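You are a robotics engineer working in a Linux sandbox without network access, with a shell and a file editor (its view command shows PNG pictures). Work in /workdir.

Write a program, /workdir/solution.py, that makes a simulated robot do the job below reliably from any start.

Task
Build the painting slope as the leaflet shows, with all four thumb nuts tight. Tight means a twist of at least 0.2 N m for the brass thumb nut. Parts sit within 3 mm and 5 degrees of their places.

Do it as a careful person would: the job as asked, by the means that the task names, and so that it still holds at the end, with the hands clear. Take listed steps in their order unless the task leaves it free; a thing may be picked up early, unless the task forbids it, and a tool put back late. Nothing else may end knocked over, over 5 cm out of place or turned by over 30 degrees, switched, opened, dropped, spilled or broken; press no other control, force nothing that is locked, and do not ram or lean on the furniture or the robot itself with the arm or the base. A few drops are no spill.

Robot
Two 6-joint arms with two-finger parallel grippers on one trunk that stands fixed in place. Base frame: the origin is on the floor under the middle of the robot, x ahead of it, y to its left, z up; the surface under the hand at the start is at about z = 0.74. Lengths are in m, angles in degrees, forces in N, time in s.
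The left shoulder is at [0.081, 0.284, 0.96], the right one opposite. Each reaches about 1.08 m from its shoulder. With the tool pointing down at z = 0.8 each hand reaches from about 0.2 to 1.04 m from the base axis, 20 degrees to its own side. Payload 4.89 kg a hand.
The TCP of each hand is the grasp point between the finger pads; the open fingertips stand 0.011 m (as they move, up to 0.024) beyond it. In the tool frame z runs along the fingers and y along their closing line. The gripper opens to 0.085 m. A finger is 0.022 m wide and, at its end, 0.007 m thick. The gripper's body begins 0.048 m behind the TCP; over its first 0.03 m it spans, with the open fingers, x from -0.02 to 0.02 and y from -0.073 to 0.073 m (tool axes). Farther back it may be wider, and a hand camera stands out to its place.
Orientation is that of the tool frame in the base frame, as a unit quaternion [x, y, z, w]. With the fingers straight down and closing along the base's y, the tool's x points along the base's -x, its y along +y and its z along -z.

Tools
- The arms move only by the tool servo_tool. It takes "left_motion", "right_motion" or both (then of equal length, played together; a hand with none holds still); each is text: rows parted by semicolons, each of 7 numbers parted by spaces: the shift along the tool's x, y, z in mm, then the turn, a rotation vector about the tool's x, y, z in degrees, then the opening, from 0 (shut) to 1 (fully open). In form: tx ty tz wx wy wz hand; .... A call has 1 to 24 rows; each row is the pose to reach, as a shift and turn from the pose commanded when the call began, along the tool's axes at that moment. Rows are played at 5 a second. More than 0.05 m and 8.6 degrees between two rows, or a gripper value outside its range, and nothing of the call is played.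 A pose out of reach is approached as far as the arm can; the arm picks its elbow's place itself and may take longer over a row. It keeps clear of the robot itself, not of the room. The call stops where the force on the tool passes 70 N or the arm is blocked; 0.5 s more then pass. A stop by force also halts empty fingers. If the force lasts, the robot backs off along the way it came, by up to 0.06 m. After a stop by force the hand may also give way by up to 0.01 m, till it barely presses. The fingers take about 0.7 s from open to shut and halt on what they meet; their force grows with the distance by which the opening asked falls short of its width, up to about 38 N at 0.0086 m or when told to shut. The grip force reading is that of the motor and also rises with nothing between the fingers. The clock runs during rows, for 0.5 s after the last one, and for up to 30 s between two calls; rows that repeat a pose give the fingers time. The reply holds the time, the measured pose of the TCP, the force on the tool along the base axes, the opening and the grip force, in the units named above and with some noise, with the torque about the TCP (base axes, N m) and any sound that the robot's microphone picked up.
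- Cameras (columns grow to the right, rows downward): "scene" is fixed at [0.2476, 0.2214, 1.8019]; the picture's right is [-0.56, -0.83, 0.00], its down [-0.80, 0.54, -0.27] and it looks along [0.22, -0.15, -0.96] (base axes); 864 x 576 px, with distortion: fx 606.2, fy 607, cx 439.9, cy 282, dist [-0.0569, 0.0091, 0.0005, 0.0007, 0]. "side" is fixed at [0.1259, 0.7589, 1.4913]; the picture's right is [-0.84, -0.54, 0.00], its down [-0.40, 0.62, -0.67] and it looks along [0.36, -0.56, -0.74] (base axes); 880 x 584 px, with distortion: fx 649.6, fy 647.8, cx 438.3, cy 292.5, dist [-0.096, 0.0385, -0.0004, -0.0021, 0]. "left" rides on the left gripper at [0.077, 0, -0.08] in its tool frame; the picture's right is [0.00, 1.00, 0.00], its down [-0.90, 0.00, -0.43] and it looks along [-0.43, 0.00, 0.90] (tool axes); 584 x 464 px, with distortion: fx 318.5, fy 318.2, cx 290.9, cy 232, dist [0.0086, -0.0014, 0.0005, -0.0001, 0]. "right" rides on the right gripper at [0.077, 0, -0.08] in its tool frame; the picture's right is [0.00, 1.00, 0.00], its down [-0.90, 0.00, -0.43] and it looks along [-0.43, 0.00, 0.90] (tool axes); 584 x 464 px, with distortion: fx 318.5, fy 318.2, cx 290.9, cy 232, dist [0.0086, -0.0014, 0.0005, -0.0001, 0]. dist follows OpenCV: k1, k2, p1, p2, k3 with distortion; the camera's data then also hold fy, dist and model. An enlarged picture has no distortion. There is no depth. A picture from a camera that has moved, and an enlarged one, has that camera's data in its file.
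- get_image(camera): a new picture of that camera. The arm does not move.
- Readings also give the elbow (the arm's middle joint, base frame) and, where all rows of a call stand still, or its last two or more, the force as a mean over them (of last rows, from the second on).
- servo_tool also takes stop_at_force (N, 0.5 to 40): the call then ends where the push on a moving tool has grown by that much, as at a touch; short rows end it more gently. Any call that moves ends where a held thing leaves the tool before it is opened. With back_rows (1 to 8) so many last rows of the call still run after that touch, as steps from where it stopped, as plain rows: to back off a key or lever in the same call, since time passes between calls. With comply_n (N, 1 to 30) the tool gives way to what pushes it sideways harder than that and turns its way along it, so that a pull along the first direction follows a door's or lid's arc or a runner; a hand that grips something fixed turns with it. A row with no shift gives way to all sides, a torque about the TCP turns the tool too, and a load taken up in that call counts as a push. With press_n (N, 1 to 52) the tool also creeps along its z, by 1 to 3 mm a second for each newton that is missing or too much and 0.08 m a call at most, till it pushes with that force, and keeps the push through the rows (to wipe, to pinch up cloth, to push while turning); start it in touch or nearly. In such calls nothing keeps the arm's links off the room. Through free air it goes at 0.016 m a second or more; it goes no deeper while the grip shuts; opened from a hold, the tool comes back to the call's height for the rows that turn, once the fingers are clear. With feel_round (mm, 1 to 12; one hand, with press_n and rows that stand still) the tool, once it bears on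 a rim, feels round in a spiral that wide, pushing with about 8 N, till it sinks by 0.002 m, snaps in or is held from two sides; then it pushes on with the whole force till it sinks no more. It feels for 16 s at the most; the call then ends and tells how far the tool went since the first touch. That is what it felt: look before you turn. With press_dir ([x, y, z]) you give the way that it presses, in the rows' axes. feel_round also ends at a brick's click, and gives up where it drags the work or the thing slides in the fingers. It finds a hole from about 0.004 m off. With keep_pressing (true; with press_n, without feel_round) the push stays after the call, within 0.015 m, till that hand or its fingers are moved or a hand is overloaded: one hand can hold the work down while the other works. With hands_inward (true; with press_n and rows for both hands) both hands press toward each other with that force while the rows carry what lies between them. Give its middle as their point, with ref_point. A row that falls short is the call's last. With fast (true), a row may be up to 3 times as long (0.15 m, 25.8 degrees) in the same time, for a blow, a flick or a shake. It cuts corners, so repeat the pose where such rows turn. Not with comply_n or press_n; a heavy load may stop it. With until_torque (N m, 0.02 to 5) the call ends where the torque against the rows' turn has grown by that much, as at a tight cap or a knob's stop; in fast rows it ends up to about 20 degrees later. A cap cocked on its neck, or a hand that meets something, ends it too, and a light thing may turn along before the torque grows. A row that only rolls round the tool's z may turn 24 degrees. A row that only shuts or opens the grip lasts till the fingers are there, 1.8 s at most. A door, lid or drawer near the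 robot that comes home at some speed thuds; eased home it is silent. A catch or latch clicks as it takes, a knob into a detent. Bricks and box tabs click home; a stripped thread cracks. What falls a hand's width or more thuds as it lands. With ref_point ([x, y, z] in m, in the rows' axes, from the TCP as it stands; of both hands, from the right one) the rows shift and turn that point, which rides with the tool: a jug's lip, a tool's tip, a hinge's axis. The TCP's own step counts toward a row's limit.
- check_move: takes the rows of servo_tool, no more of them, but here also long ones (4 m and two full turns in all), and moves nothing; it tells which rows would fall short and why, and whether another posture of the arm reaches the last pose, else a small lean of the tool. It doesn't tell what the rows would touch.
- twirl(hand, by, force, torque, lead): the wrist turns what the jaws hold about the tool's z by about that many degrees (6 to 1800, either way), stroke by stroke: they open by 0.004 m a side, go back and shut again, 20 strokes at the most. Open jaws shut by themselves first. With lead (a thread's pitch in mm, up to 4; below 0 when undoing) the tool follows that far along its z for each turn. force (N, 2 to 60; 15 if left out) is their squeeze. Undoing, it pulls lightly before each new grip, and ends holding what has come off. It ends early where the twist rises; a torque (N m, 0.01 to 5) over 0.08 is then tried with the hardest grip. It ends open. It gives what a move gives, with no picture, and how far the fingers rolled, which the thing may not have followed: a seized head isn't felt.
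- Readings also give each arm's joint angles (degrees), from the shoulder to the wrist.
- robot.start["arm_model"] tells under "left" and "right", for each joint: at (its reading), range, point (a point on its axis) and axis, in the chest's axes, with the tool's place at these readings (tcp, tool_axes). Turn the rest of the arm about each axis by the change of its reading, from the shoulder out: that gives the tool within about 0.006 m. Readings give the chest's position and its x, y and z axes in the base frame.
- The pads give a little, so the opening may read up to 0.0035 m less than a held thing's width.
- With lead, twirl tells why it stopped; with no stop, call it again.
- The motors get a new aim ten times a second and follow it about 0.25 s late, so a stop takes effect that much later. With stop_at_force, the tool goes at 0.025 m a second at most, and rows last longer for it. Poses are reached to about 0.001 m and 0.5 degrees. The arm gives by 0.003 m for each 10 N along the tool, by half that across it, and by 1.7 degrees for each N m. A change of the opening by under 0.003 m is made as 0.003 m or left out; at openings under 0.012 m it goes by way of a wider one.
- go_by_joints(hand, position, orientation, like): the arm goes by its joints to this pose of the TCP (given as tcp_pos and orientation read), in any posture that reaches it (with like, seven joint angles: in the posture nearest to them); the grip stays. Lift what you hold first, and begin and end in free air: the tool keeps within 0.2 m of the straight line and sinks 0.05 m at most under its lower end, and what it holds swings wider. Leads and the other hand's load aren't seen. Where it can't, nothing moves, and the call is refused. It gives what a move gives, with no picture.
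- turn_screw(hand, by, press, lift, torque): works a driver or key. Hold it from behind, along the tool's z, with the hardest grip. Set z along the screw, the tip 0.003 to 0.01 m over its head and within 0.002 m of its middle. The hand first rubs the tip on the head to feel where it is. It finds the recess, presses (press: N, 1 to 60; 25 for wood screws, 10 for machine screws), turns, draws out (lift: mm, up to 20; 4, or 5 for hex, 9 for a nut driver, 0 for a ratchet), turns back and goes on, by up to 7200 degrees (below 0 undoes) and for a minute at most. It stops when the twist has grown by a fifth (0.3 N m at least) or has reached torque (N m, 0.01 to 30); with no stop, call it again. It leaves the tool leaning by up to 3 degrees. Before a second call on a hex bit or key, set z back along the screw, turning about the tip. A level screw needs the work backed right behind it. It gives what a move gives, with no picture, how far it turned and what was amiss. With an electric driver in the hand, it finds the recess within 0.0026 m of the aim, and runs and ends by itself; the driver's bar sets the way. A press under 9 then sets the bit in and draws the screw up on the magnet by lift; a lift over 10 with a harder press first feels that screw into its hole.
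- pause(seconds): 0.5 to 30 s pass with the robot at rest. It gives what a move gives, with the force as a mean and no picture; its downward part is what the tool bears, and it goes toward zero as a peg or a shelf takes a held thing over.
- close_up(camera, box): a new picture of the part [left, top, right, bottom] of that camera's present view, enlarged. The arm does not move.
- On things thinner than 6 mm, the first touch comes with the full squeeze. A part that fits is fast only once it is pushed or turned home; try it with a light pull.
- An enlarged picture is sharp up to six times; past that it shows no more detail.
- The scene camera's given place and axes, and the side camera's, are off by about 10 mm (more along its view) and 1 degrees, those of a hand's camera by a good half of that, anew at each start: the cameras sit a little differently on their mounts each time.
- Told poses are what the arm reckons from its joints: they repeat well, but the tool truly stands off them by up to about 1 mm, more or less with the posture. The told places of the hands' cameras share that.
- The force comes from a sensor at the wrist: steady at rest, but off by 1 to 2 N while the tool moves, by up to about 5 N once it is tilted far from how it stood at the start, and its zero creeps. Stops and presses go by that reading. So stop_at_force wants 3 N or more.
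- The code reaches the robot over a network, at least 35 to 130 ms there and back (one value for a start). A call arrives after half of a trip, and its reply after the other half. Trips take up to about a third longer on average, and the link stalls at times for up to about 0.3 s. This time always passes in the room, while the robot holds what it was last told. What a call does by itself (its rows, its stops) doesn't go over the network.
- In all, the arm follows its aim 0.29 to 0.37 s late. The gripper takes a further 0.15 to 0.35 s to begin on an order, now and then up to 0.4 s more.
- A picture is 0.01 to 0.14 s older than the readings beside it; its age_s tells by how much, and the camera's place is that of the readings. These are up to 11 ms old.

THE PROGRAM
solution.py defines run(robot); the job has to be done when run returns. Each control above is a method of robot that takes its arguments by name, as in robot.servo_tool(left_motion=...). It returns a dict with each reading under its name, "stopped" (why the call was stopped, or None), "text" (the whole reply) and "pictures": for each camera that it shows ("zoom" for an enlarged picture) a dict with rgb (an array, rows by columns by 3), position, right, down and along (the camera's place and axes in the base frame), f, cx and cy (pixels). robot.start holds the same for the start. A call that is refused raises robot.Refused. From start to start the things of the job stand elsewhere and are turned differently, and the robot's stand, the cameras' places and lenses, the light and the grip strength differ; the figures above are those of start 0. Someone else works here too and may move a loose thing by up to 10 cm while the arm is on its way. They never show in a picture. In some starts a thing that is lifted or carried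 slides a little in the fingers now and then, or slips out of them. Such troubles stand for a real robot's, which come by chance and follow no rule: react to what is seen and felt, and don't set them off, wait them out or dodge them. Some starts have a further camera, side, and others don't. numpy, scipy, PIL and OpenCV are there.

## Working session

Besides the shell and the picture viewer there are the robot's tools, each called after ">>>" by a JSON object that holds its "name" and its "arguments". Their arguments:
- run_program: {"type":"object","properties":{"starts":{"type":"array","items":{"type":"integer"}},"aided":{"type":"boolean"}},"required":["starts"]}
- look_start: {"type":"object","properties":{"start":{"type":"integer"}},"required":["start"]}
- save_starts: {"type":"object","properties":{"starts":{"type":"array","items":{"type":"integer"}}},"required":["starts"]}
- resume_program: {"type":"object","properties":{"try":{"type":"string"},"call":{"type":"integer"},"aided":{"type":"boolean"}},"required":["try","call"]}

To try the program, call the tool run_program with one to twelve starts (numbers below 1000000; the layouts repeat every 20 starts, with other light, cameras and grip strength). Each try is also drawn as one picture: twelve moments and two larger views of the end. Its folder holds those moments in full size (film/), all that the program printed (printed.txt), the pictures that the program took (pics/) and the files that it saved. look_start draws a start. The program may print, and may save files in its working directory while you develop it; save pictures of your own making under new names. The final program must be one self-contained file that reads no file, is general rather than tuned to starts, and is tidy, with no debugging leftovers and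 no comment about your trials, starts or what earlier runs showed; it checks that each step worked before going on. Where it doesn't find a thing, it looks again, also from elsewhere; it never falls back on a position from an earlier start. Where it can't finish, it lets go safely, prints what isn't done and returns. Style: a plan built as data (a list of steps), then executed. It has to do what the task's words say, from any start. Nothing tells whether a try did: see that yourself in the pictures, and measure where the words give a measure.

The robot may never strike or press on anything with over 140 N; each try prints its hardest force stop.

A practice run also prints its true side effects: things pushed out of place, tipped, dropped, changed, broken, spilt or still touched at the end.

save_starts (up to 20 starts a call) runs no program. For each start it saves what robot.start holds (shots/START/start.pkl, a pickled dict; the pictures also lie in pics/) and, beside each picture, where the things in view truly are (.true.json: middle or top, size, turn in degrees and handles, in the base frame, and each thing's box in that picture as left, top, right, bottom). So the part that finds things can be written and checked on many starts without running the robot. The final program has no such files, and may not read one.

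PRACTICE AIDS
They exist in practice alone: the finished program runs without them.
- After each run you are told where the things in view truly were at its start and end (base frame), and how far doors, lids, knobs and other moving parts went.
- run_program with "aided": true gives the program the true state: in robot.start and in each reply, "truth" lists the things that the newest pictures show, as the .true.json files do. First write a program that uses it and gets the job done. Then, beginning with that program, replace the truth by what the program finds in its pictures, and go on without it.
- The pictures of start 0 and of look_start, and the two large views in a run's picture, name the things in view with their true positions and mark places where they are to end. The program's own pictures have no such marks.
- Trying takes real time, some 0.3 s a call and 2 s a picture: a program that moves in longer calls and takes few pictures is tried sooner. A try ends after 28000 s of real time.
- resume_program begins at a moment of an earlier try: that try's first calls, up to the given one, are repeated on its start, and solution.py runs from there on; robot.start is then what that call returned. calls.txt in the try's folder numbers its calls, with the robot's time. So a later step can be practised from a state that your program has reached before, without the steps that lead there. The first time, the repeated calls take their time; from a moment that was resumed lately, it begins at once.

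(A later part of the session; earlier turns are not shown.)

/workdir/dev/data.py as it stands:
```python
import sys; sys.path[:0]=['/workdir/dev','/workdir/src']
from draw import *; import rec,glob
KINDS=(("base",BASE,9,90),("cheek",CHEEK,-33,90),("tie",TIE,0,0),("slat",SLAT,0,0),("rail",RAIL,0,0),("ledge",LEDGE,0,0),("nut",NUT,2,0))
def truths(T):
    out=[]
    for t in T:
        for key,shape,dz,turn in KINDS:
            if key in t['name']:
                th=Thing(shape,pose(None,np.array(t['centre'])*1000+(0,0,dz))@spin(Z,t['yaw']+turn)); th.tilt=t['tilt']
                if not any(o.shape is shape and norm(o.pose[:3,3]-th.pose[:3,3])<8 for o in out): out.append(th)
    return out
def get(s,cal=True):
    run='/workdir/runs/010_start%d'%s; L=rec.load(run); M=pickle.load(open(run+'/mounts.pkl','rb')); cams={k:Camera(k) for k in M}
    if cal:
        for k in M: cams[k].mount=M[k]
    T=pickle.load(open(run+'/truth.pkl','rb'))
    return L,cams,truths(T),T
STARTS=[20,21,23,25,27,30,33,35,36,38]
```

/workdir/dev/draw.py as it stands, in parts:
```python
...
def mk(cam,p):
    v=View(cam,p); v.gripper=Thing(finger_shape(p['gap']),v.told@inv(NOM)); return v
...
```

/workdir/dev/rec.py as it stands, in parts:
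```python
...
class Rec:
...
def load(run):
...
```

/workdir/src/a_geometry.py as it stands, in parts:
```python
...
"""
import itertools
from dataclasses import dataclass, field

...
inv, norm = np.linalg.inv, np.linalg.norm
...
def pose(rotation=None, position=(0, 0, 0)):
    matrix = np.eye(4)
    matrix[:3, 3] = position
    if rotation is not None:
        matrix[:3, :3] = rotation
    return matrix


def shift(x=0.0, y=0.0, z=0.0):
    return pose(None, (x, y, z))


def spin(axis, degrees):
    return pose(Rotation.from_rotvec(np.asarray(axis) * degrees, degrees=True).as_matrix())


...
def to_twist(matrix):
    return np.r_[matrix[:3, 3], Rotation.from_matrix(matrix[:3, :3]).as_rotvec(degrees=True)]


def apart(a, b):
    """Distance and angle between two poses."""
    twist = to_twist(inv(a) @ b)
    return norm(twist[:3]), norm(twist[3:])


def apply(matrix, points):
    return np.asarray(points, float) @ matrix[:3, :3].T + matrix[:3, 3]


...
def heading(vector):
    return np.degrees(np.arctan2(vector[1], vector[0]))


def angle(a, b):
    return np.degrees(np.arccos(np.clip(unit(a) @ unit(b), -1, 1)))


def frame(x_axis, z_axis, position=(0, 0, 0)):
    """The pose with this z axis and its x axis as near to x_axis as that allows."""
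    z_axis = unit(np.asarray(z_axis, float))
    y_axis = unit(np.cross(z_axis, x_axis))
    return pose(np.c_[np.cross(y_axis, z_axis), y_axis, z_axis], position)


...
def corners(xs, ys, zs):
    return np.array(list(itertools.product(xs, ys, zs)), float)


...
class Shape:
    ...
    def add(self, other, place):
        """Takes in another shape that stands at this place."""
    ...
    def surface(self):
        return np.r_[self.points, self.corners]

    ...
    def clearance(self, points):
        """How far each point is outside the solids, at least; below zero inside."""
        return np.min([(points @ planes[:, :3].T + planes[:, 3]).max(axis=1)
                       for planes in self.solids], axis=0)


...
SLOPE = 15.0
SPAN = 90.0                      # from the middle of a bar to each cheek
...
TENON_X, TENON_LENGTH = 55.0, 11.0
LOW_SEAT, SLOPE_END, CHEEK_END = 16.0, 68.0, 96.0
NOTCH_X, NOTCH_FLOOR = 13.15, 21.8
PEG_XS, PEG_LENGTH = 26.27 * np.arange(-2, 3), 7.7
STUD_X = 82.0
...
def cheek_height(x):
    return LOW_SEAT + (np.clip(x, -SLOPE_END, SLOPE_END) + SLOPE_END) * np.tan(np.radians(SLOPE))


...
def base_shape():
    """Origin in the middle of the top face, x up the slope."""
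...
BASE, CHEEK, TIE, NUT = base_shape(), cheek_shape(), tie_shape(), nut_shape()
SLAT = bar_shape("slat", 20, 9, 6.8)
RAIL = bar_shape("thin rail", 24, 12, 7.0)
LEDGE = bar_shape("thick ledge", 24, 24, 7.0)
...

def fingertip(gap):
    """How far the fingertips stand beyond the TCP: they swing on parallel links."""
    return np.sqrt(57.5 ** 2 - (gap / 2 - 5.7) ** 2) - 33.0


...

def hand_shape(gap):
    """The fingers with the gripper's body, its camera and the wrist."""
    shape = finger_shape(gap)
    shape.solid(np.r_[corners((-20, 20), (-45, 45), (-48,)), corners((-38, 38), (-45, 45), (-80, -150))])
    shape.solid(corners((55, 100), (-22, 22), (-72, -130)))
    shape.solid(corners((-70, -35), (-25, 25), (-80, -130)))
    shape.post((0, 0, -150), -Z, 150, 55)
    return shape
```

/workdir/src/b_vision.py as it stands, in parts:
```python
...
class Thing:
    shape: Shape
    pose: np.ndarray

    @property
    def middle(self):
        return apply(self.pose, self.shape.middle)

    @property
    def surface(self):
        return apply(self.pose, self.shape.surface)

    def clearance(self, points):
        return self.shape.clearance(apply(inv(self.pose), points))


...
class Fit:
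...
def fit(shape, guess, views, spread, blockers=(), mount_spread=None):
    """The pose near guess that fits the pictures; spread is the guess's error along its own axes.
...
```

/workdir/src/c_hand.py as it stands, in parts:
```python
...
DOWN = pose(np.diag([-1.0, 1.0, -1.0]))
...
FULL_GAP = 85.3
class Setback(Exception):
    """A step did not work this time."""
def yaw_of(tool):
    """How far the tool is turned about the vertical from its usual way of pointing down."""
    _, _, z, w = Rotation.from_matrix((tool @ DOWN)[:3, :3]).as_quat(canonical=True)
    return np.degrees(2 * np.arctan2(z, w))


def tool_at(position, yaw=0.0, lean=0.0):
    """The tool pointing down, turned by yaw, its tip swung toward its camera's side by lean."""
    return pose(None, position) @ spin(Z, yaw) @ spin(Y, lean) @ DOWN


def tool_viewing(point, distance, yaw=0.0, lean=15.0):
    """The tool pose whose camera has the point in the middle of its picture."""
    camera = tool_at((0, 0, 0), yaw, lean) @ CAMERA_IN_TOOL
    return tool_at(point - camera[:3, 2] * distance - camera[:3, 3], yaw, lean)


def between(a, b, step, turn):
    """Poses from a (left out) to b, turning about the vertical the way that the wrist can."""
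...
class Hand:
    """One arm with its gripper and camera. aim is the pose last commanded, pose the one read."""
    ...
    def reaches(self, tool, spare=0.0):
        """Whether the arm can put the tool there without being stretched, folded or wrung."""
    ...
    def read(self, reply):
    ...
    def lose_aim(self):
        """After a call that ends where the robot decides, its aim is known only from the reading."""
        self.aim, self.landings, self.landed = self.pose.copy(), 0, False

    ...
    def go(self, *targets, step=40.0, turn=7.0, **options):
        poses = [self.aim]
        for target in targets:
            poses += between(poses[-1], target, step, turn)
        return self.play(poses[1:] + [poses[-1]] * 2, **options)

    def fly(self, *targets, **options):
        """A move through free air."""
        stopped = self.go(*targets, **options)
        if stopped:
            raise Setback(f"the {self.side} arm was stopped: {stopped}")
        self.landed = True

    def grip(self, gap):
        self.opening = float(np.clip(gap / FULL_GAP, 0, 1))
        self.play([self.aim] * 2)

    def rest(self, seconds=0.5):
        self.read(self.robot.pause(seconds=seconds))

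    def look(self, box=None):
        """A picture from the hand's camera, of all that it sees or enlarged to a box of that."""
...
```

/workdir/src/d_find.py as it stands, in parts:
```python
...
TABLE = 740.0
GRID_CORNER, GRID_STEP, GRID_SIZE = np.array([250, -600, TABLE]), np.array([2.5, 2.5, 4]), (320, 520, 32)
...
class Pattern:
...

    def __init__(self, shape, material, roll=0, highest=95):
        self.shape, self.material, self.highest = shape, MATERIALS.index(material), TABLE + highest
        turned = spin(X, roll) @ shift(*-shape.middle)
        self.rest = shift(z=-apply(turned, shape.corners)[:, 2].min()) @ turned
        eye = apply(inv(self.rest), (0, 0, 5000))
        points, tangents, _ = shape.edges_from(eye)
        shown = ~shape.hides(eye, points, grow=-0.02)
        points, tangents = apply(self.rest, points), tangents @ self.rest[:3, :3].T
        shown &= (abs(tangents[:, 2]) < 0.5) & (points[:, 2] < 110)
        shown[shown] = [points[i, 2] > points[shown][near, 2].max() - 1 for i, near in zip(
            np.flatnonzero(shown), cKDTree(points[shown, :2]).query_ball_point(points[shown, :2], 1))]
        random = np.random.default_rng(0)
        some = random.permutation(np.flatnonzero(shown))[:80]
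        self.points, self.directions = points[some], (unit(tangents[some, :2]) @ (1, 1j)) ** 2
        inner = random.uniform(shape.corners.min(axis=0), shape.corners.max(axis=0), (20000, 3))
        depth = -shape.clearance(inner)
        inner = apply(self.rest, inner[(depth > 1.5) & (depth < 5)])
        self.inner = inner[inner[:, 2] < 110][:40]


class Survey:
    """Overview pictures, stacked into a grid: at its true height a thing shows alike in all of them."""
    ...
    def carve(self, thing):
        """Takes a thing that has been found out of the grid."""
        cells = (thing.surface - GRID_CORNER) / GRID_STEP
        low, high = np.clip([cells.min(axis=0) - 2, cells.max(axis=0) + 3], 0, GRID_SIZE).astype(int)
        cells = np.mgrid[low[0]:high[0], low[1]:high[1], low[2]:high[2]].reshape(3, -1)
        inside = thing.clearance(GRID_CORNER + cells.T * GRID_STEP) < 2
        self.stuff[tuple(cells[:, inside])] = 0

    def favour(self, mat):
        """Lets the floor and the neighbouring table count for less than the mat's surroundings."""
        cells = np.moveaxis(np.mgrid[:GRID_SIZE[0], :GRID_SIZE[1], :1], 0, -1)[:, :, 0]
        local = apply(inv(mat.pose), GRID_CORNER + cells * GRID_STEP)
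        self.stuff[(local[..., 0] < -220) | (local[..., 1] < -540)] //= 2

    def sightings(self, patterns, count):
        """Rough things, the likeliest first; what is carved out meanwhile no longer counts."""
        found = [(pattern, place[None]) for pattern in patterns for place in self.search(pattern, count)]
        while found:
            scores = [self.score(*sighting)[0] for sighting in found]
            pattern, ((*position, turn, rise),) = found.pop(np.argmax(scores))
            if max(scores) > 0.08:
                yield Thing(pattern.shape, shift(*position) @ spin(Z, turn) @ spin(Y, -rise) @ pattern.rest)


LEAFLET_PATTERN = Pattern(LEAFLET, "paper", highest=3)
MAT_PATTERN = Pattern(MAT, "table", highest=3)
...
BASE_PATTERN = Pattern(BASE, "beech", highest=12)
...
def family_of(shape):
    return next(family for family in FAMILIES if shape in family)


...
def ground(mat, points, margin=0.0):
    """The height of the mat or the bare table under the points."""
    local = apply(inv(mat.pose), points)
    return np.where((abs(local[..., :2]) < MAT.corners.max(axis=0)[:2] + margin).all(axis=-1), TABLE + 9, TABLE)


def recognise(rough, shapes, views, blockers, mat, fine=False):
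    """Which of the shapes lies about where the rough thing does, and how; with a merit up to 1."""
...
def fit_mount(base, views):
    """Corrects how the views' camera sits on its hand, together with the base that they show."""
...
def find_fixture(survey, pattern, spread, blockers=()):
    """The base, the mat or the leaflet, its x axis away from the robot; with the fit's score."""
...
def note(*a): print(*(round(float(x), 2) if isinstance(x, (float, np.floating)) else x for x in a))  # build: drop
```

```bash
cd /workdir/dev; cat > t_insp.py <<'E'
from data import *
from d_find import *
import time,d_find
SH={s.name:s for s in(BASE,LEAFLET,MAT,CHEEK,SLAT,TIE,RAIL,LEDGE,NUT)}
only=os.environ.get('ONLY') if (os:=__import__('os')) else None
d_find.DEBUG=bool(only)
for s in map(int,sys.argv[1:]):
    L,cams,th,T=get(s); inv_,M=pickle.load(open('/tmp/inv%d.pkl'%s,'rb'))
    for k in M: cams[k].mount=M[k]
    things=[Thing(SH[n],p) for n,p in inv_]; base,leaf,mat=things[:3]; line='%d'%s; t0=time.time()
    for name in dict.fromkeys(q['name'] for q in L if '|' in q['name']):
        if only and only not in name: continue
        V=[mk(cams[q['cam']],q) for q in L if q['name']==name]; n,x,y=name.split('|'); p=np.array([int(x),int(y)])
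        o=min(th,key=lambda o:norm(o.pose[:2,3]-p)); r=min(things[3:],key=lambda t:norm(t.middle-o.middle))
        if norm(r.middle-o.middle)>20: r=o
        t,m=recognise(r,list(family_of(r.shape)),V,[x for x in things if x is not r and x is not mat],mat,True)
        d=norm(t.middle-o.middle); tl=angle(t.pose[:3,2],Z)
        if t.shape in(SLAT,RAIL,LEDGE): tl=min(tl,180-tl)
        bad=o.shape is not t.shape or d>2.2 or abs(tl-o.tilt)>4
        line+=' %s%s:%.2f'%('!'*int(bad),t.shape.name[:4],m)+('(%s %d,%.1f,%.0f/%.0f)'%(name,len(V),d,tl,o.tilt) if bad or o.tilt>3 else '')
    print(line,'%.0fs'%(time.time()-t0))
E
export OMP_NUM_THREADS=1 OPENBLAS_NUM_THREADS=1; (python t_insp.py 20 21 23 25 27 > /tmp/a.txt &  python t_insp.py 30 33 35 36 38 > /tmp/b.txt; wait); cat /tmp/a.txt /tmp/b.txt
```

```text
20 nut:0.88 nut:0.87 nut:0.78 tie :0.87 nut:0.87 chee:0.80 chee:0.80 thic:0.91 !thic:0.85(thin rail|321|246 1,1.7,78/27) slat:0.96 slat:0.97 slat:0.96 slat:0.97 slat:0.94 7s
21 !nut:0.72(nut|446|-258 2,1.2,40/49) nut:0.84 nut:0.87 nut:0.88 tie :0.86 chee:0.77 chee:0.77 thin:0.91 !thic:0.91(thick ledge|526|107 2,2.2,0/0) !slat:0.93(slat|649|272 2,2.9,0/0) !slat:0.97(slat|475|314 2,2.2,0/0) !slat:0.95(slat|648|321 2,2.5,0/0) !slat:0.95(slat|646|419 2,2.5,0/0) slat:0.85(slat|590|502 2,1.8,32/32) 7s
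23 nut:0.87 nut:0.87 nut:0.88 nut:0.83 tie :0.88 chee:0.79 chee:0.81 thic:0.89 thin:0.91 slat:0.95 slat:0.97 slat:0.96 slat:0.97 slat:0.95 5s
25 tie :0.88(tie bar|777|-274 2,2.2,4/4) !nut:0.88(nut|601|-256 2,2.3,2/0) !nut:0.89(nut|500|-230 2,2.5,2/0) !nut:0.87(nut|520|-132 2,2.4,0/0) !chee:0.77(cheek|650|-125 2,2.3,0/0) !nut:0.87(nut|453|-113 2,2.4,1/0) chee:0.76 !thic:0.90(thick ledge|515|105 2,2.2,0/0) thin:0.92 slat:0.92 !slat:0.96(slat|640|317 2,2.2,1/0) slat:0.95 slat:0.96 slat:0.94(slat|716|493 2,1.9,13/14) 6s
27 nut:0.88 nut:0.82 nut:0.88 nut:0.88(nut|795|-318 2,2.0,20/17) tie :0.87 chee:0.78 chee:0.79 thin:0.91 thic:0.87 slat:0.95 slat:0.96 slat:0.94 slat:0.96 slat:0.96 6s
30 nut:0.88 nut:0.87 tie :0.86 nut:0.87 chee:0.79 nut:0.84 chee:0.78 thic:0.93 thin:0.93 slat:0.97 slat:0.97 slat:0.96 slat:0.96 slat:0.97 7s
33 nut:0.87(nut|678|-429 2,0.5,18/19) nut:0.89 nut:0.89 nut:0.87 tie :0.88 chee:0.77 chee:0.78 thic:0.88 thin:0.91 slat:0.97 slat:0.94 slat:0.95 slat:0.96 slat:0.95 6s
35 tie :0.89(tie bar|372|-331 1,0.5,90/90) nut:0.86 nut:0.86 nut:0.85 nut:0.83 chee:0.78 chee:0.80 thic:0.86 thin:0.90 slat:0.96 slat:0.97 slat:0.97 slat:0.97 slat:0.97 6s
36 nut:0.79 nut:0.81 nut:0.85 nut:0.82 tie :0.90 chee:0.73 chee:0.75 thic:0.84 thin:0.91 slat:0.92 slat:0.94 slat:0.93 slat:0.90 slat:0.94(slat|660|545 2,1.1,12/13) 9s
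38 nut:0.75(nut|647|-430 2,0.7,91/90) nut:0.85 nut:0.85 tie :0.90 chee:0.79 nut:0.78(nut|425|-236 2,0.9,28/26) chee:0.81 thic:0.86 thin:0.88 slat:0.92 slat:0.93 slat:0.93 slat:0.94 slat:0.94 6s
```

```bash
cd /workdir/dev; cat > t5.py <<'E'
from data import *
from d_find import *
for s in STARTS:
  for new in (0,1):
    L,cams,th,T=get(s); inv_,M=pickle.load(open('/tmp/inv%d.pkl'%s,'rb'))
    if new:
        for k in M: cams[k].mount=M[k]
    E={'left':[],'right':[]}
    for name in dict.fromkeys(q['name'] for q in L if '|' in q['name']):
        Q=[q for q in L if q['name']==name]; V=[mk(cams[q['cam']],q) for q in Q]; n,x,y=name.split('|'); p=np.array([int(x),int(y)])
        o=min(th,key=lambda o:norm(o.pose[:2,3]-p))
        if o.tilt>1 or len(V)<2 or o.shape is NUT: continue
        f=fit(o.shape,o.pose,V,(1.5,1.5,1.5,2,1,1),[x for x in th if x is not o]); E[Q[0]['cam']].append(f.pose[:3,3]-o.pose[:3,3])
    note(s,new,*(a for k in E for a in (k,np.mean(E[k],0),np.std(E[k],0))))
E
python t5.py
```

```text
20 0 left [-0.46  0.53  0.74] [0.07 0.1  0.26] right [0.1  0.64 0.4 ] [0.07 0.11 0.11]
20 1 left [-0.54  0.51  0.64] [0.08 0.12 0.25] right [0.04 0.65 0.25] [0.07 0.11 0.11]
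21 0 left [0.45 1.78 1.43] [0.33 0.19 0.4 ] right [ 0.63  0.15 -0.23] [0.3  0.28 0.2 ]
21 1 left [0.47 1.86 1.44] [0.36 0.18 0.38] right [ 0.61  0.11 -0.22] [0.31 0.31 0.2 ]
23 0 left [0.61 0.16 0.91] [0.09 0.2  0.38] right [ 0.51 -0.44  0.12] [0.12 0.16 0.29]
23 1 left [0.59 0.15 0.87] [0.08 0.2  0.38] right [ 0.51 -0.41  0.18] [0.1  0.16 0.29]
25 0 left [1.39 0.46 1.22] [0.1  0.21 0.29] right [ 2.08 -0.56  0.54] [0.22 0.09 0.36]
25 1 left [1.42 0.43 1.3 ] [0.1  0.16 0.28] right [ 1.98 -0.63  0.75] [0.21 0.09 0.36]
27 0 left [0.12 0.53 0.97] [0.07 0.04 0.14] right [1.45 0.9  0.4 ] [0.12 0.21 0.32]
27 1 left [0.07 0.54 0.91] [0.07 0.04 0.14] right [1.45 0.93 0.49] [0.11 0.17 0.34]
30 0 left [-0.09 -0.72  0.98] [0.22 0.17 0.19] right [-0.27 -0.16  0.01] [0.18 0.08 0.3 ]
30 1 left [-0.11 -0.69  0.86] [0.21 0.21 0.18] right [-0.29 -0.19 -0.04] [0.16 0.08 0.29]
33 0 left [-0.23 -0.98  1.13] [0.17 0.29 0.24] right [-0.75 -0.14  0.25] [0.14 0.12 0.41]
33 1 left [-0.2  -1.02  1.12] [0.17 0.29 0.24] right [-0.73 -0.15  0.26] [0.17 0.11 0.4 ]
35 0 left [-0.07  0.31  1.03] [0.25 0.12 0.31] right [-0.03  0.18 -0.01] [0.22 0.17 0.32]
35 1 left [-0.09  0.27  0.95] [0.26 0.12 0.3 ] right [-0.05  0.23 -0.11] [0.19 0.19 0.32]
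36 0 left [ 0.59 -0.22  0.86] [0.27 0.12 0.4 ] right [ 1.25 -0.43  0.84] [0.14 0.04 0.19]
36 1 left [ 0.6  -0.23  0.91] [0.29 0.12 0.41] right [ 1.22 -0.46  0.49] [0.15 0.04 0.19]
38 0 left [0.16 0.48 0.7 ] [0.08 0.1  0.25] right [ 0.23 -0.24  0.23] [0.1  0.08 0.4 ]
38 1 left [0.14 0.47 0.62] [0.08 0.1  0.25] right [ 0.19 -0.22  0.1 ] [0.11 0.1  0.4 ]
```

```bash
cd /workdir; python - <<'E'
p='src/a_geometry.py'; s=open(p).read()
s=s.replace("import itertools\n","import functools\nimport itertools\n")
s=s.replace("def hand_shape(gap):","@functools.cache\ndef hand_shape(gap):")
s=s.replace('''def fingertip(gap):''','''def symmetries(shape):
    """The turns after which a part is the same as before."""
    if shape is NUT:
        return [spin(Z, turn) for turn in range(0, 360, 15)]
    return [np.eye(4), spin(Z, 180), spin(X, 180), spin(Y, 180)][:{CHEEK: 1, TIE: 2}.get(shape, 4)]


def fingertip(gap):''')
open(p,'w').write(s)
p='src/d_find.py'; s=open(p).read()
s=s.replace("highest=95","highest=105")
s=s.replace('''    def sightings(self, patterns, count):''','''    def clutter(self):
        """Points on low wooden things that have not been carved out, such as the parts' holders."""
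        wood = self.stuff[:, :, 4, :2].max(axis=-1) > 215
        return GRID_CORNER + np.c_[np.argwhere(wood), np.full(wood.sum(), 4)] * GRID_STEP

    def sightings(self, patterns, count):''')
open(p,'w').write(s)
E
cat > src/e_plan.py <<'E'
from d_find import *  # build: drop


# ---------------------------------------------------------------- the plan

@dataclass(eq=False)
class Step:
    name: str
    shape: Shape
    seat: np.ndarray         # where the part ends, in the base's frame
    entry: float             # how far above its seat it first meets its counterpart
    let_go: float = 0.0      # how far above its seat the fingers have to leave it


ACROSS = spin(Z, 90)
RAIL_TOPS = {-STUD_X: LOW_SEAT + 24, STUD_X: cheek_height(STUD_X) + 12}

PLAN = [
    *(Step(f"cheek {n}", CHEEK, shift(y=y), TENON_LENGTH) for n, y in enumerate((SPAN, -SPAN), 1)),
    Step("tie bar", TIE, shift(NOTCH_X, 0, NOTCH_FLOOR) @ ACROSS, 30),
    *(Step(f"slat {n}", SLAT, shift(x, 0, cheek_height(x)) @ spin(Y, -SLOPE) @ shift(z=4.5) @ ACROSS,
           PEG_LENGTH, let_go=0 if n == 1 else 4.3) for n, x in enumerate(PEG_XS[::-1], 1)),
    Step("thin rail", RAIL, shift(STUD_X, 0, RAIL_TOPS[STUD_X] - 6) @ ACROSS, 24.5),
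    Step("thick ledge", LEDGE, shift(-STUD_X, 0, RAIL_TOPS[-STUD_X] - 12) @ ACROSS, 36.5),
    *(Step(f"thumb nut {n}", NUT, shift(x, y, RAIL_TOPS[x] + 9), 12.5)
      for n, (x, y) in enumerate(itertools.product((-STUD_X, STUD_X), (-SPAN, SPAN)), 1)),
]
NUT_TORQUE = 0.35                # N m, safely over the 0.2 that counts as tight


# ---------------------------------------------------------------- ways to hold a part

@dataclass
class Hold:
    tool: np.ndarray         # in the part's frame
    width: float             # of the part between the fingers
    cost: float
    final: bool = False      # whether the part can be set in from it


GRIPS = {                        # from above: width, height of the fingertips, places along the part
    CHEEK: (14, 9, (20, 0, 40)), TIE: (10, -4, (-28, -10, -45, 10, 30)), NUT: (26, -4, (0,)),
    SLAT: (20, 0.5, (-10, -35, 15, 40)), RAIL: (24, 0.5, (-10, -35, 15, 40)), LEDGE: (24, 0, (-10, -35, 15, 40)),
}
REGRASP_COST = 600


def final_holds(shape):
    width, tips, places = GRIPS[shape]
    for (rank, place), flip in itertools.product(enumerate(places), (0, 180) if shape is CHEEK else (0,)):
        yield Hold(shift(place, 0, tips + fingertip(width)) @ spin(Z, flip) @ DOWN, width, 100 * rank, True)


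def side_holds(shape):
    """Holds across a long part from all round it, for one that lies on its side or leans."""
    places = PEG_XS[:3] - 2 if shape is CHEEK else (0, 25, -25, 50, -50)
    for place, face, slant in itertools.product(places, range(0, 360, 90), (0, 10, -10, 20, -20)):
        roll = spin(X, face + slant)
        section = apply(inv(roll), shape.surface[abs(shape.surface[:, 0] - place) < 11])
        (_, left, low), (_, right, high) = section.min(axis=0), section.max(axis=0)
        if right - left < 60:
            for rank, depth in enumerate(np.minimum(high - low, 16) * np.array([0.85, 0.7, 0.55])):
                tool = roll @ shift(place, (left + right) / 2, high - depth + fingertip(right - left))
                for flip in (0, 180):
                    yield Hold(tool @ spin(Z, flip) @ DOWN, right - left,
                               REGRASP_COST + abs(place) + 10 * abs(slant) + 60 * rank)


def leaning_holds():
    """Holds across a nut's wheel at a slant to its axis, for one that is not upright."""
    for lean, aside, depth in itertools.product(range(-165, 180, 15), (0, 5, -5), (4, 1.5)):
        yield Hold(spin(Y, lean) @ shift(aside, 0, fingertip(26) - depth) @ DOWN, 26,
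                   REGRASP_COST + 8 * abs(lean) + 8 * abs(aside) - 20 * depth)


@functools.cache
def holds(shape):
    spare = [Hold(turn @ hold.tool, hold.width, hold.cost) for hold in leaning_holds()
             for turn in symmetries(NUT)] if shape is NUT else list(side_holds(shape))
    return [Hold(turn @ hold.tool, hold.width, hold.cost, True)
            for hold in final_holds(shape) for turn in symmetries(shape)] + spare


def tilt(tool):
    return angle(tool[:3, 2], -Z)


def gripper(tool, gap):
    return Thing(hand_shape(round(gap)), tool)


def misfit(step, pose_in_base):
    """The twist from the step's seat to a part, leaving out turns that change nothing."""
    if step.shape is NUT:
        local = inv(step.seat) @ pose_in_base
        return np.r_[local[:3, 3], angle(local[:3, 2], Z), 0, 0]
    return min((to_twist(inv(step.seat) @ pose_in_base @ turn) for turn in symmetries(step.shape)),
               key=lambda twist: norm(twist[3:]))


# ---------------------------------------------------------------- the table

def distance(a, b, far=40.0):
    """How near two things come to each other, up to far."""
    least = far
    surfaces = a.surface, b.surface
    for points, other, box in ((surfaces[0], b, surfaces[1]), (surfaces[1], a, surfaces[0])):
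        near = points[((points > box.min(axis=0) - far) & (points < box.max(axis=0) + far)).all(axis=1)]
        if len(near):
            least = min(least, other.clearance(near).min())
    return least


class Scene:
    """What is known of the things on the table. The work is the base with all that is built on it."""

    def __init__(self):
        self.work = self.mat = self.leaflet = None
        self.done, self.loose = [], []
        self.clutter = np.zeros((0, 3))

    def things(self, but=None):
        return [thing for thing in (self.work, self.leaflet, *self.loose) if thing and thing is not but]

    def set_done(self, steps):
        self.done, self.work.shape = steps, base_shape()
        for step in steps:
            self.work.shape.add(step.shape, step.seat)

    def seat(self, step):
        return self.work.pose @ step.seat

    def misfit(self, step, part_pose):
        return misfit(step, inv(self.work.pose) @ part_pose)

    def height(self, movers):
        """How far the lowest of the movers is above the mat or the table."""
        points = np.concatenate([mover.surface for mover in movers])
        return (points[:, 2] - (ground(self.mat, points, 1) if self.mat else TABLE)).min()

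    def clear(self, movers, margin, but=None, more=()):
        return all(distance(mover, thing) > margin for thing in (*self.things(but), *more) for mover in movers)

    def cluttered(self, mover, margin):
        near = self.clutter[norm(self.clutter - mover.pose[:3, 3], axis=1) < 140]
        return len(near) > 0 and (mover.clearance(near) < margin).sum() > 2

    def find_fixtures(self, survey):
        """Finds the work, the mat and the leaflet; returns whether the work is there."""
        self.leaflet = find_fixture(survey, LEAFLET_PATTERN, (10, 15, 1, 0.1, 0.1, 2))[0] or self.leaflet
        self.mat = find_fixture(survey, MAT_PATTERN, (2, 2, 2, 0.1, 0.1, 0.3))[0] or self.mat
        base, score = find_fixture(survey, BASE_PATTERN, (3, 3, 4, 1, 1, 1))
        if not self.done:
            self.work = Thing(base_shape(), base.pose) if score > 0.3 else None
            return bool(self.work and self.mat)
        guesses = [self.work.pose] + ([base.pose, base.pose @ spin(Z, 180)] if base else [])
        found = max((fit(self.work.shape, guess, survey.views, (3, 3, 2, 0.5, 0.5, 1)) for guess in guesses),
                    key=lambda result: result.score)
        note("work found", found.score, to_twist(inv(self.work.pose) @ found.pose))  # build: drop
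        if found.score > 0.4:
            self.work.pose = found.pose
        return found.score > 0.4

    def find_parts(self, survey):
        """Checks that what was built is still there, and finds all the other parts."""
        def stays(step):
            found = fit(step.shape, self.seat(step), survey.views, (1, 1, 1, 1, 0.5, 0.5), [self.work])
            note("  stays", step.name, found.score, found.count)  # build: drop
            return found.count < 60 or found.score > 0.4

        self.set_done([step for step in self.done if stays(step)])
        survey.favour(self.mat)
        self.loose = []
        for thing in self.things():
            survey.carve(thing)
        wanted = [step.shape for step in PLAN if step not in self.done]
        self.loose = find_parts(survey, wanted, self.things(), self.mat)
        self.clutter = survey.clutter()
        for thing in self.loose: note("  loose", thing.shape.name, thing.middle, angle(thing.pose[:3, 2], Z))  # build: drop
E
cat > src/f_build.py <<'E'
from e_plan import *  # build: drop


# ---------------------------------------------------------------- building

@dataclass
class Grasp:
    cost: float
    hand: Hand
    hold: Hold
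    opening: float = 0.0


class Builder:
    def __init__(self, robot):
        self.robot = robot
        self.hands = [Hand(robot, side) for side in ("right", "left")]
        self.scene = Scene()
        self.surveys = 0
        self.calibrated = False
        self.tried = []           # tool poses at which parts have been taken, so as to vary them

    # ------------------------------------------------------------ getting about

    def movers(self, hand, tool):
        load = [Thing(hand.load.shape, tool @ hand.load.pose)] if hand.load else []
        return [gripper(tool, hand.gap if hand.load else hand.opening * FULL_GAP), *load]

    def passable(self, hand, tool, more=()):
        movers = self.movers(hand, tool)
        return hand.reaches(tool, -15) and self.scene.height(movers) > 45 and self.scene.clear(movers, 15, more=more)

    def travel(self, hand, target, more=()):
        """Up, across and down, no higher than it takes to clear everything."""
        for height in np.arange(max(hand.aim[2, 3], target[2, 3]), 1250, 20):
            start, end = (shift(z=height - tool[2, 3]) @ tool for tool in (hand.aim, target))
            middle = (start[:3, 3] + end[:3, 3]) / 2
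            for turning_place in (None, start[:3, 3], end[:3, 3], (500, middle[1], height), (500, 0, height)):
                route = [start, end]
                if turning_place is not None:
                    route[1:1] = [pose(tool[:3, :3], turning_place) for tool in (start, end)]
                if all(self.passable(hand, tool, more) for a, b in zip(route, route[1:])
                       for tool in (a, *between(a, b, 25, 10))):
                    return hand.fly(*route, target)
        raise Setback(f"the {hand.side} arm has no free way")

    def park(self, hand):
        home = tool_at((350, 700 * hand.sign, 1050))
        if apart(hand.aim, home)[0] > 20:
            self.travel(hand, home)

    def use(self, hand):
        self.park(self.other(hand))

    def other(self, hand):
        return next(other for other in self.hands if other is not hand)

    # ------------------------------------------------------------ looking

    def survey(self):
        """Looks over the whole table, each time from somewhat other places."""
        aside = (50, 10, 90)[self.surveys % 3]
        views = {hand: [] for hand in self.hands}
        for hand in self.hands:
            self.use(hand)
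            hand.opening = 1.0
            for x, y in ((480, 330), (690, 330), (660, 60), (480, 60)):
                self.travel(hand, tool_at((x, y * hand.sign + aside, 1100), 0, 15))
                views[hand].append(hand.look())
        self.surveys += 1
        survey = Survey(sum(views.values(), []), self.surveys)
        if not self.scene.find_fixtures(survey):
            raise Setback("the base is not in sight")
        if not self.calibrated:
            for hand in self.hands[::-1]:
                self.calibrate(hand, views[hand])
            self.calibrated = True
            survey = Survey(survey.views, self.surveys)
            self.scene.find_fixtures(survey)
        self.scene.find_parts(survey)

    def calibrate(self, hand, views):
        """Looks at the base from all sides, which tells how the camera truly sits on the hand."""
        self.use(hand)
        work = self.scene.work
        for x, y, away, yaw, lean in ((0, 0, 290, -80, -15), (0, 0, 270, -80, 15), (-40, -110, 300, 0, 10),
                                      (0, 0, 270, 0, 15), (-30, 0, 290, 0, -10), (-40, 110, 300, 0, 10),
                                      (0, 0, 270, 80, 15), (0, 0, 290, 80, -15)):
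            tools = (tool_viewing(work.pose[:3, 3] + (x - nearer, y + nearer * hand.sign / 2, 0), away, yaw, lean)
                     for nearer in (0, 40, 80))
            tool = next((tool for tool in tools if hand.reaches(tool) and self.passable(hand, tool)), None)
            if tool is not None:
                self.travel(hand, tool)
                views = views + [hand.look()]
        found = fit_mount(work, views)
        note("calibrated", hand.side, len(views), found.score, to_twist(hand.camera.mount), to_twist(found.pose))  # build: drop
        if found.score < 0.8:
            raise Setback("the pictures of the base do not agree")
        work.pose = found.pose

    def look_closely(self, hand, thing):
        """Two pictures of a thing, from its left and its right."""
        self.use(hand)
        hand.opening = 1.0
        along = 0 if thing.shape is NUT else (heading(thing.pose[:3, 0]) + 90) % 180 - 90
        above = np.r_[thing.middle[:2], thing.surface[:, 2].max() + 15 - 40 * (thing.shape is CHEEK)]
        turns = sorted((0, 180), key=lambda turn: abs((along + turn - yaw_of(hand.aim) + 180) % 360 - 180)
                       + 2 * abs((along + turn + 180) % 360 - 180))
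        for turn, back, sides in itertools.product((*turns, 90, -90), (30, 80, -20), ((-70, 70), (-120, 10), (-10, 120))):
            tools = [tool_at(above, along + turn) @ shift(back, side, -130) for side in sides]
            if all(hand.reaches(tool) and self.passable(hand, tool) for tool in tools):
                views = []
                for tool in sorted(tools, key=lambda tool: apart(hand.aim, tool)[0]):
                    self.travel(hand, tool)
                    views.append(hand.look())
                return views
        raise Setback(f"the {hand.side} camera cannot get near the {thing.shape.name}")

    def inspect(self, hand, thing):
        """Makes sure which part a loose thing is and how it lies; returns the pictures."""
        views = self.look_closely(hand, thing)
        shapes = [shape for shape in family_of(thing.shape)
                  if any(step.shape is shape and step not in self.scene.done for step in PLAN)]
        found, merit = recognise(thing, shapes, views, self.scene.things(thing), self.scene.mat, fine=True)
        note("inspected", hand.side, found.shape.name, merit, found.middle, found.middle - thing.middle, angle(found.pose[:3, 2], Z))  # build: drop
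        if merit < 0.55:
            raise Setback(f"the {thing.shape.name} is no longer where it was seen")
        thing.shape, thing.pose = found.shape, found.pose
        return views

    # ------------------------------------------------------------ taking a part

    def effort(self, hand, tool):
        return abs(yaw_of(tool)) + 0.3 * norm(tool[:2, 3] - hand.shoulder[:2]) + tilt(tool)

    def best_seat(self, hand, step, held):
        """The effort and the turn with which the hand can set in a part that it holds so; else None."""
        options = []
        for turn in symmetries(step.shape):
            tool = self.scene.seat(step) @ turn @ inv(held)
            swings = (-45, 0, 45) if step.shape is NUT else (0,)
            if tilt(tool) < 35 and all(hand.reaches(shift(z=rise) @ tool @ spin(Z, swing), 5)
                                       for rise in (0, 80) for swing in swings):
                options.append((self.effort(hand, tool @ spin(Z, swings[-1])), turn))
        return min(options, key=lambda option: option[0], default=None)

    def best_grasp(self, thing, step):
        """The easiest way to take the thing without touching anything else, or None."""
        grasps, endings = [], {}
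        for hold in holds(thing.shape):
            tool = thing.pose @ hold.tool
            if tilt(tool) > (50 if thing.shape is NUT else 35) or abs(tool[2, 1]) > (0.35 if thing.shape is NUT else 1):
                continue
            for hand in self.hands:
                if hand.reaches(tool, 5) and hand.reaches(shift(z=60) @ tool, 5):
                    key = hand, hold.cost, hold.tool[0, 0] > 0 and thing.shape is CHEEK
                    if hold.final and thing.shape is step.shape and key not in endings:
                        endings[key] = self.best_seat(hand, step, inv(hold.tool))
                    ending = endings.get(key) if hold.final else None
                    repeats = sum(np.all(np.less(apart(tool, earlier), 8)) for earlier in self.tried)
                    grasps.append(Grasp(hold.cost + self.effort(hand, tool) + 250 * repeats
                                        + (ending[0] if ending else 400), hand, hold))
        best = None
        for grasp in sorted(grasps, key=lambda grasp: grasp.cost):
            if best and best.cost < grasp.cost:
                break
            tool, width = thing.pose @ grasp.hold.tool, grasp.hold.width
            for spare, margin, penalty in ((12, 3, 0), (6, 1, 150)):
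                movers = [gripper(tool, width)] + [gripper(tool @ shift(z=-back), width + spare) for back in (0, 15, 35)]
                if self.scene.height(movers) > margin / 4 and self.scene.clear(movers, margin, thing):
                    cost = grasp.cost + penalty + 300 * self.scene.cluttered(movers[1], margin)
                    if not best or cost < best.cost:
                        best = Grasp(cost, grasp.hand, grasp.hold, width + spare)
        return best

    def choose(self, step):
        """The loose thing to take for this step and a grasp: first of all one that lies on the work."""
        options = []
        for thing in self.scene.loose:
            grasp = thing.shape in family_of(step.shape) and self.best_grasp(thing, step)
            if grasp:
                in_the_way = thing.middle[2] > TABLE + 27 and distance(thing, self.scene.work) < 3
                options.append(((thing.shape is not step.shape, thing.doubted, not in_the_way, grasp.cost), thing, grasp))
        if not options:
            raise Setback(f"no {step.shape.name} is in sight and in reach")
        return min(options, key=lambda option: option[0])[1:]

    def take(self, grasp, thing, views, more=()):
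        """Closes the fingers on the thing after a last look from just above it."""
        hand, hold = grasp.hand, grasp.hold
        hand.opening = grasp.opening / FULL_GAP
        self.travel(hand, thing.pose @ hold.tool @ shift(z=-35 - 25 * bool(more)), more)
        view, blockers = hand.look(), [*self.scene.things(thing), *more]
        found = fit(thing.shape, thing.pose, [*views, view], (1, 1, 1, 1, 0.5, 0.5) if views else (2, 2, 2, 2, 1, 1), blockers)
        last = fit(thing.shape, found.pose, [view], (0.5, 0.5, 0.5, 0.5, 0.3, 0.3), blockers)
        note("again", found.score, last.score, to_twist(inv(thing.pose) @ found.pose))  # build: drop
        if last.score < 0.45:
            raise Setback(f"the {thing.shape.name} is no longer where it was seen")
        thing.pose, target = found.pose, found.pose @ hold.tool
        self.tried.append(target)
        hand.fly(target @ shift(z=-22))
        if hand.go(target, stop_at_force=6):
            if apart(hand.pose, target)[0] > 3:
                raise Setback(f"the fingers met something beside the {thing.shape.name}")
            hand.fly(hand.aim @ shift(z=-1.5))
        hand.grip(0)
        note("gap", hand.gap, hold.width, hand.force)  # build: drop
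        if not hold.width - 6 < hand.gap < hold.width + 3:
            raise Setback(f"the fingers missed the {thing.shape.name}")
        hand.load = Thing(thing.shape, inv(hand.pose) @ thing.pose)

    def pick_up(self, grasp, thing, views):
        hand = grasp.hand
        self.take(grasp, thing, views)
        self.scene.loose.remove(thing)
        way = -hand.aim[:3, 2] if tilt(hand.aim) < 20 else Z
        if hand.go(shift(*25 * way) @ hand.aim, stop_at_force=12):
            self.release(hand)
            raise Setback(f"the {thing.shape.name} did not come up")
        self.measure_load(hand, hand.look())

    def measure_load(self, hand, view):
        """Finds how the part sits in the fingers now, for it may have slid."""
        load = hand.load
        if hand.gap < 4:
            raise Setback(f"the {load.shape.name} has slipped out")
        slides = [np.eye(4)] + [shift(z=20 + down) @ spin(axis, turn) @ shift(z=-20) for down in (0, 5)
                                for axis, turn in ((Y, 0), (Y, 8), (Y, -8), (X, 15), (X, -15), (Y, 20), (Y, -20))]
        best = Fit(hand.pose @ load.pose)
        for slide in slides:
            spread = (2, 2, 2, 3, 3, 0.5) if load.shape is NUT else (3, 1, 2, 1.5, 3, 0.5)
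            found = fit(load.shape, hand.pose @ slide @ load.pose, [view], spread)
            best = found if found.score > best.score + 0.03 else best
            if best.score > 0.75:
                break
        note("held", best.score, best.marks, to_twist(inv(hand.pose @ load.pose) @ best.pose), hand.gap)  # build: drop
        if best.score < 0.45:
            raise Setback(f"the {load.shape.name} sits oddly in the fingers")
        load.pose = inv(hand.pose) @ best.pose

    def release(self, hand, back=30):
        hand.grip(hand.gap + 8)
        hand.load = None
        hand.fly(hand.aim @ shift(z=-back))

    def fetch(self, step):
        """Returns a hand that holds the step's part so that it can be set in."""
        for _ in range(6):
            thing, grasp = self.choose(step)
            views, looked = None, []
            while grasp and grasp.hand not in looked:
                looked.append(grasp.hand)
                views = self.inspect(grasp.hand, thing)
                grasp = thing.shape is step.shape and self.best_grasp(thing, step)
            if not grasp:
                thing.doubted += 1
                continue
            hand = grasp.hand
            note("grasp", hand.side, grasp.cost, grasp.hold.final, grasp.opening, to_twist(grasp.hold.tool @ DOWN), yaw_of(thing.pose @ grasp.hold.tool))  # build: drop
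            self.pick_up(grasp, thing, views if hand is looked[-1] else self.inspect(hand, thing))
            if grasp.hold.final and self.best_seat(hand, step, hand.load.pose):
                return hand
            if self.hand_over(hand, step):
                return self.other(hand)
            self.lay_down(hand)
        raise Setback(f"no {step.shape.name} could be taken the right way")

    # ------------------------------------------------------------ changing the hold

    def hand_over(self, giver, step):
        """Passes a long part that was taken from its side to the other hand, which takes its top."""
        taker, given, options = self.other(giver), inv(giver.load.pose), []
        for hold in holds(step.shape):
            ending = (hold.final and abs(hold.tool[0, 3] - given[0, 3]) > 47
                      and 55 < angle(hold.tool[:3, 2], given[:3, 2]) < 115
                      and self.best_seat(taker, step, inv(hold.tool)))
            for turn in range(0, 360, 20) if ending else ():
                upright = inv(frame(X, -(hold.tool[:3, 2] + given[:3, 2]) * (0, 1, 1)))
                part = shift(self.scene.mat.pose[0, 3] - 50, 0, 900) @ spin(Z, turn) @ upright
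                tools = {giver: part @ given, taker: part @ hold.tool}
                if all(hand.reaches(tool, 10) and hand.reaches(tool @ shift(z=-80), 10) and tool[1, 2] * hand.sign < -0.4
                       and self.passable(hand, tool) for hand, tool in tools.items()):
                    options.append((hold.cost + ending[0] + sum(abs(yaw_of(tool)) for tool in tools.values()),
                                    tools[giver], hold))
        if not options:
            return False
        _, tool, hold = min(options, key=lambda option: option[0])
        self.travel(giver, tool)
        self.measure_load(giver, giver.look())
        fingers, part = self.movers(giver, giver.pose)
        self.take(Grasp(0, taker, hold, hold.width + 14), part, [], [fingers, part])
        giver.opening = (giver.gap + 16) / FULL_GAP
        giver.grip(giver.gap + 16)
        giver.load = None
        giver.fly(giver.aim @ shift(z=-80))
        self.park(giver)
        self.measure_load(taker, taker.look())
        return True

    def lay_down(self, hand):
        """Puts the load on a free place of the mat, as nearly upright as the hold allows."""
        shape, scene = hand.load.shape, self.scene
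        held = max((hand.load.pose @ turn for turn in symmetries(shape)), key=lambda held: -held[2, 2])
        if shape is NUT:
            held = held @ spin(Z, heading(inv(held)[:3, 2]) + 90)
        back = -inv(held)[:3, 2]
        roll = np.degrees(np.arctan2(back[1], back[2]))
        options = []
        for swing, turn in itertools.product((50, 35), range(0, 360, 45)):
            lying = spin(Z, turn) @ spin(X, np.sign(roll) * max(abs(roll) - swing, 0))
            low = min(Thing(shape, lying).surface[:, 2].min(), gripper(lying @ inv(held), hand.gap + 8).surface[:, 2].min())
            drop = Thing(shape, lying).surface[:, 2].min() - low
            for x, y in itertools.product(range(-150, 151, 20), range(-360, 361, 20)):
                part = shift(*apply(scene.mat.pose, (x, y, 0))[:2], TABLE + 10.5 - low) @ lying
                tool = part @ inv(held)
                cost = abs(yaw_of(tool)) + norm(part[:2, 3] - (500, 50)) / 2 + 40 * drop + 2 * (50 - swing)
                options.append((cost, part, tool))
        for _, part, tool in sorted(options, key=lambda option: option[0]):
            movers = Thing(shape, part), gripper(tool, hand.gap + 12)
            if (hand.reaches(tool, 10) and (ground(scene.mat, movers[0].surface, -12) > TABLE).all()
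                    and scene.clear(movers, 18) and not any(scene.cluttered(mover, 10) for mover in movers)):
                self.travel(hand, shift(z=25) @ tool)
                if hand.go(tool, stop_at_force=5):
                    hand.fly(shift(z=1.5) @ hand.aim)
                self.release(hand)
                scene.loose.append(Thing(shape, shift(z=TABLE + 9 - movers[0].surface[:, 2].min()) @ part))
                return
        raise Setback(f"there is no free place for the {shape.name}")

    # ------------------------------------------------------------ setting in

    def line_up(self, hand, seat, height, spread):
        """Measures load and work in one picture; returns the twist from above the seat to the load."""
        view, work = hand.look(), self.scene.work
        self.measure_load(hand, view)
        carried = Thing(hand.load.shape, hand.pose @ hand.load.pose)
        found = fit(work.shape, work.pose, [view], spread, [carried, *self.scene.things(work)])
        note("work", found.score, found.marks, to_twist(inv(work.pose) @ found.pose))  # build: drop
        if found.score < 0.45:
            raise Setback("the base is no longer where it was seen")
        work.pose = found.pose
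        off = to_twist(inv(work.pose @ seat @ shift(z=height)) @ carried.pose)
        note("off", off)  # build: drop
        return off

    def set_in(self, hand, step):
        """Lines the load up over its seat and lowers it till it bears; lifts it again if it is not in."""
        def tool(height):
            return self.scene.work.pose @ seat @ shift(z=height) @ inv(hand.load.pose)

        seat = step.seat @ self.best_seat(hand, step, hand.load.pose)[1]
        hover = step.entry + 4
        self.travel(hand, tool(hover + 20))
        self.line_up(hand, seat, hover + 20, (3, 3, 1.5, 0.3, 0.3, 0.7))
        for attempt in range(3):
            for again in range(3):
                hand.fly(*[tool(hover + 4) @ spin(X + Y + Z, 1)] * bool(again), tool(hover))
                off = self.line_up(hand, seat, hover, (1, 1, 0.5, 0.1, 0.1, 0.3))
                if norm(off[:2]) < 0.7 and (step.shape is NUT or abs(off[5]) < 0.25) and norm(off[3:5]) < 2:
                    break
            if step.shape is NUT:
                stopped = hand.go(tool(5), step=5, stop_at_force=4)
            else:
                stopped = hand.go(tool(step.let_go or -1), step=5, stop_at_force=8)
            left = self.scene.misfit(step, hand.pose @ hand.load.pose)[2]
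            note("down", stopped, self.scene.misfit(step, hand.pose @ hand.load.pose), hand.force)  # build: drop
            if hand.gap < 4:
                raise Setback(f"the {step.shape.name} has slipped out")
            if left < self.engaged(step):
                return
            hand.fly(hand.aim @ shift(z=left - hover))
        raise Setback(f"the {step.shape.name} does not go in")

    @staticmethod
    def engaged(step):
        """Below this height over its seat a part is guided by its counterpart."""
        return {TIE: 9, NUT: 9.5}.get(step.shape, step.entry - 2.2)

    def tighten(self, hand, step):
        """Turns the nut down its stud till the twist has risen; returns whether it did."""
        for _ in range(6):
            if not hand.load:
                held = inv(next(final_holds(NUT)).tool)
                ending = self.best_seat(hand, step, held)
                if not ending:
                    raise Setback(f"the {hand.side} hand does not reach the nut")
                tool = self.scene.seat(step) @ ending[1] @ shift(z=1.5) @ inv(held)
                hand.opening = 38 / FULL_GAP
                if apart(hand.aim, tool)[0] > 20:
                    self.travel(hand, tool @ shift(z=-30))
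                hand.fly(tool)
            reply = hand.read(self.robot.twirl(hand=hand.side, by=1800, force=15, torque=NUT_TORQUE, lead=1))
            hand.lose_aim()
            hand.load = None
            note("twirl", reply["stopped"], to_twist(inv(self.scene.seat(step)) @ hand.pose @ DOWN), hand.gap)  # build: drop
            if reply["stopped"]:
                break
        self.release(hand)
        return "rose to the torque" in (reply["stopped"] or "")

    def measure_seated(self, hand, step):
        """The part at the step's seat as it truly stands, or None if it is not there."""
        work = self.scene.work
        expected = Thing(step.shape, self.scene.seat(step))
        views = self.look_closely(hand, expected)
        others = [thing for thing in self.scene.things(work) if norm(thing.middle - expected.middle) > 15]
        work.pose = fit(work.shape, work.pose, views, (2, 2, 1, 0.3, 0.3, 0.7), [expected, *others]).pose
        best = Fit(expected.pose)
        for rise in np.arange(0, step.entry + 3, 4):
            found = fit(step.shape, self.scene.seat(step) @ shift(z=rise), views,
                        (0.7, 0.7, 2, 1.5, 1.5, 0.5), [work, *others])
            best = found if found.score > best.score + 0.03 else best
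            if best.score > 0.8:
                break
        note("seated", best.score, best.marks, self.scene.misfit(step, best.pose))  # build: drop
        return Thing(step.shape, best.pose) if best.score > 0.55 else None

    def press_home(self, hand, step, part):
        """Pushes a part that hangs on its pegs, studs or slots down with the shut fingertips."""
        lean = self.scene.misfit(step, part.pose)[4]
        place = NOTCH_X if step.shape is CHEEK else -50 * np.sign(lean) * (abs(lean) > 0.5)
        top = cheek_height(place) + 8 if step.shape is CHEEK else step.shape.corners[:, 2].max()
        tools = [self.scene.seat(step) @ shift(place, 0, top + fingertip(0) - 1) @ spin(Z, flip) @ DOWN for flip in (0, 180)]
        tool = min(tools, key=lambda tool: abs(yaw_of(tool)))
        hand.opening = 0.0
        self.travel(hand, tool @ shift(z=-step.entry - 15))
        hand.go(tool, step=5, stop_at_force=12)
        hand.fly(hand.aim @ shift(z=-30))

    def finish(self, hand, step):
        """Makes the part at the step's seat fast and checks it there; returns whether it is right."""
        if step.shape is NUT:
            if not self.tighten(hand, step):
                return False
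        elif hand.load:
            self.release(hand)
        for pressed in (False, True):
            part = self.measure_seated(hand, step)
            if not part:
                return False
            off = self.scene.misfit(step, part.pose)
            if norm(off[:2]) > 2:
                return False
            if off[2] + SPAN * np.radians(abs(off[4])) < 1.6 and norm(off[3:]) < 4:
                self.scene.loose = [thing for thing in self.scene.loose if norm(thing.middle - part.middle) > 15]
                self.scene.set_done([*self.scene.done, step])
                return True
            if pressed or step.shape is NUT:
                return False
            self.press_home(hand, step, part)

    def do(self, step):
        for thing in self.scene.loose:
            off = self.scene.misfit(step, thing.pose) if thing.shape is step.shape else np.full(6, 99)
            if norm(off[:2]) < 4 and off[2] < step.entry and norm(off[3:]) < 15:
                held = inv(next(final_holds(step.shape)).tool)
                hand = min(self.hands, key=lambda hand: (self.best_seat(hand, step, held) or [np.inf])[0])
                self.use(hand)
                if self.finish(hand, step):
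                    return
        hand = self.fetch(step)
        self.set_in(hand, step)
        if not self.finish(hand, step):
            raise Setback(f"the {step.name} is not right in its place")

    # ------------------------------------------------------------ setbacks

    def free_hands(self):
        """Lays down what a hand still holds and lifts both hands clear."""
        for hand in sorted(self.hands, key=lambda hand: bool(hand.load)):
            hand.rest()
            if hand.load and hand.gap > 4:
                hand.go(shift(z=40) @ hand.aim, stop_at_force=15)
                self.use(hand)
                self.lay_down(hand)
            elif hand.pose[2, 3] < 950:
                self.release(hand, 60)
            hand.load = None


MOST_SETBACKS = 7                # in a row


def build(builder):
    """Does the steps in their order; after a setback it looks over the table and goes on from there."""
    setbacks, lost = 0, not builder.calibrated
    while steps := [step for step in PLAN if step not in builder.scene.done]:
        checkpoint(builder, steps[0], lost)  # build: drop
        try:
            if lost:
                builder.free_hands()
                builder.survey()
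                lost = False
                continue
            builder.do(steps[0])
            print(f"{steps[0].name}: in place")
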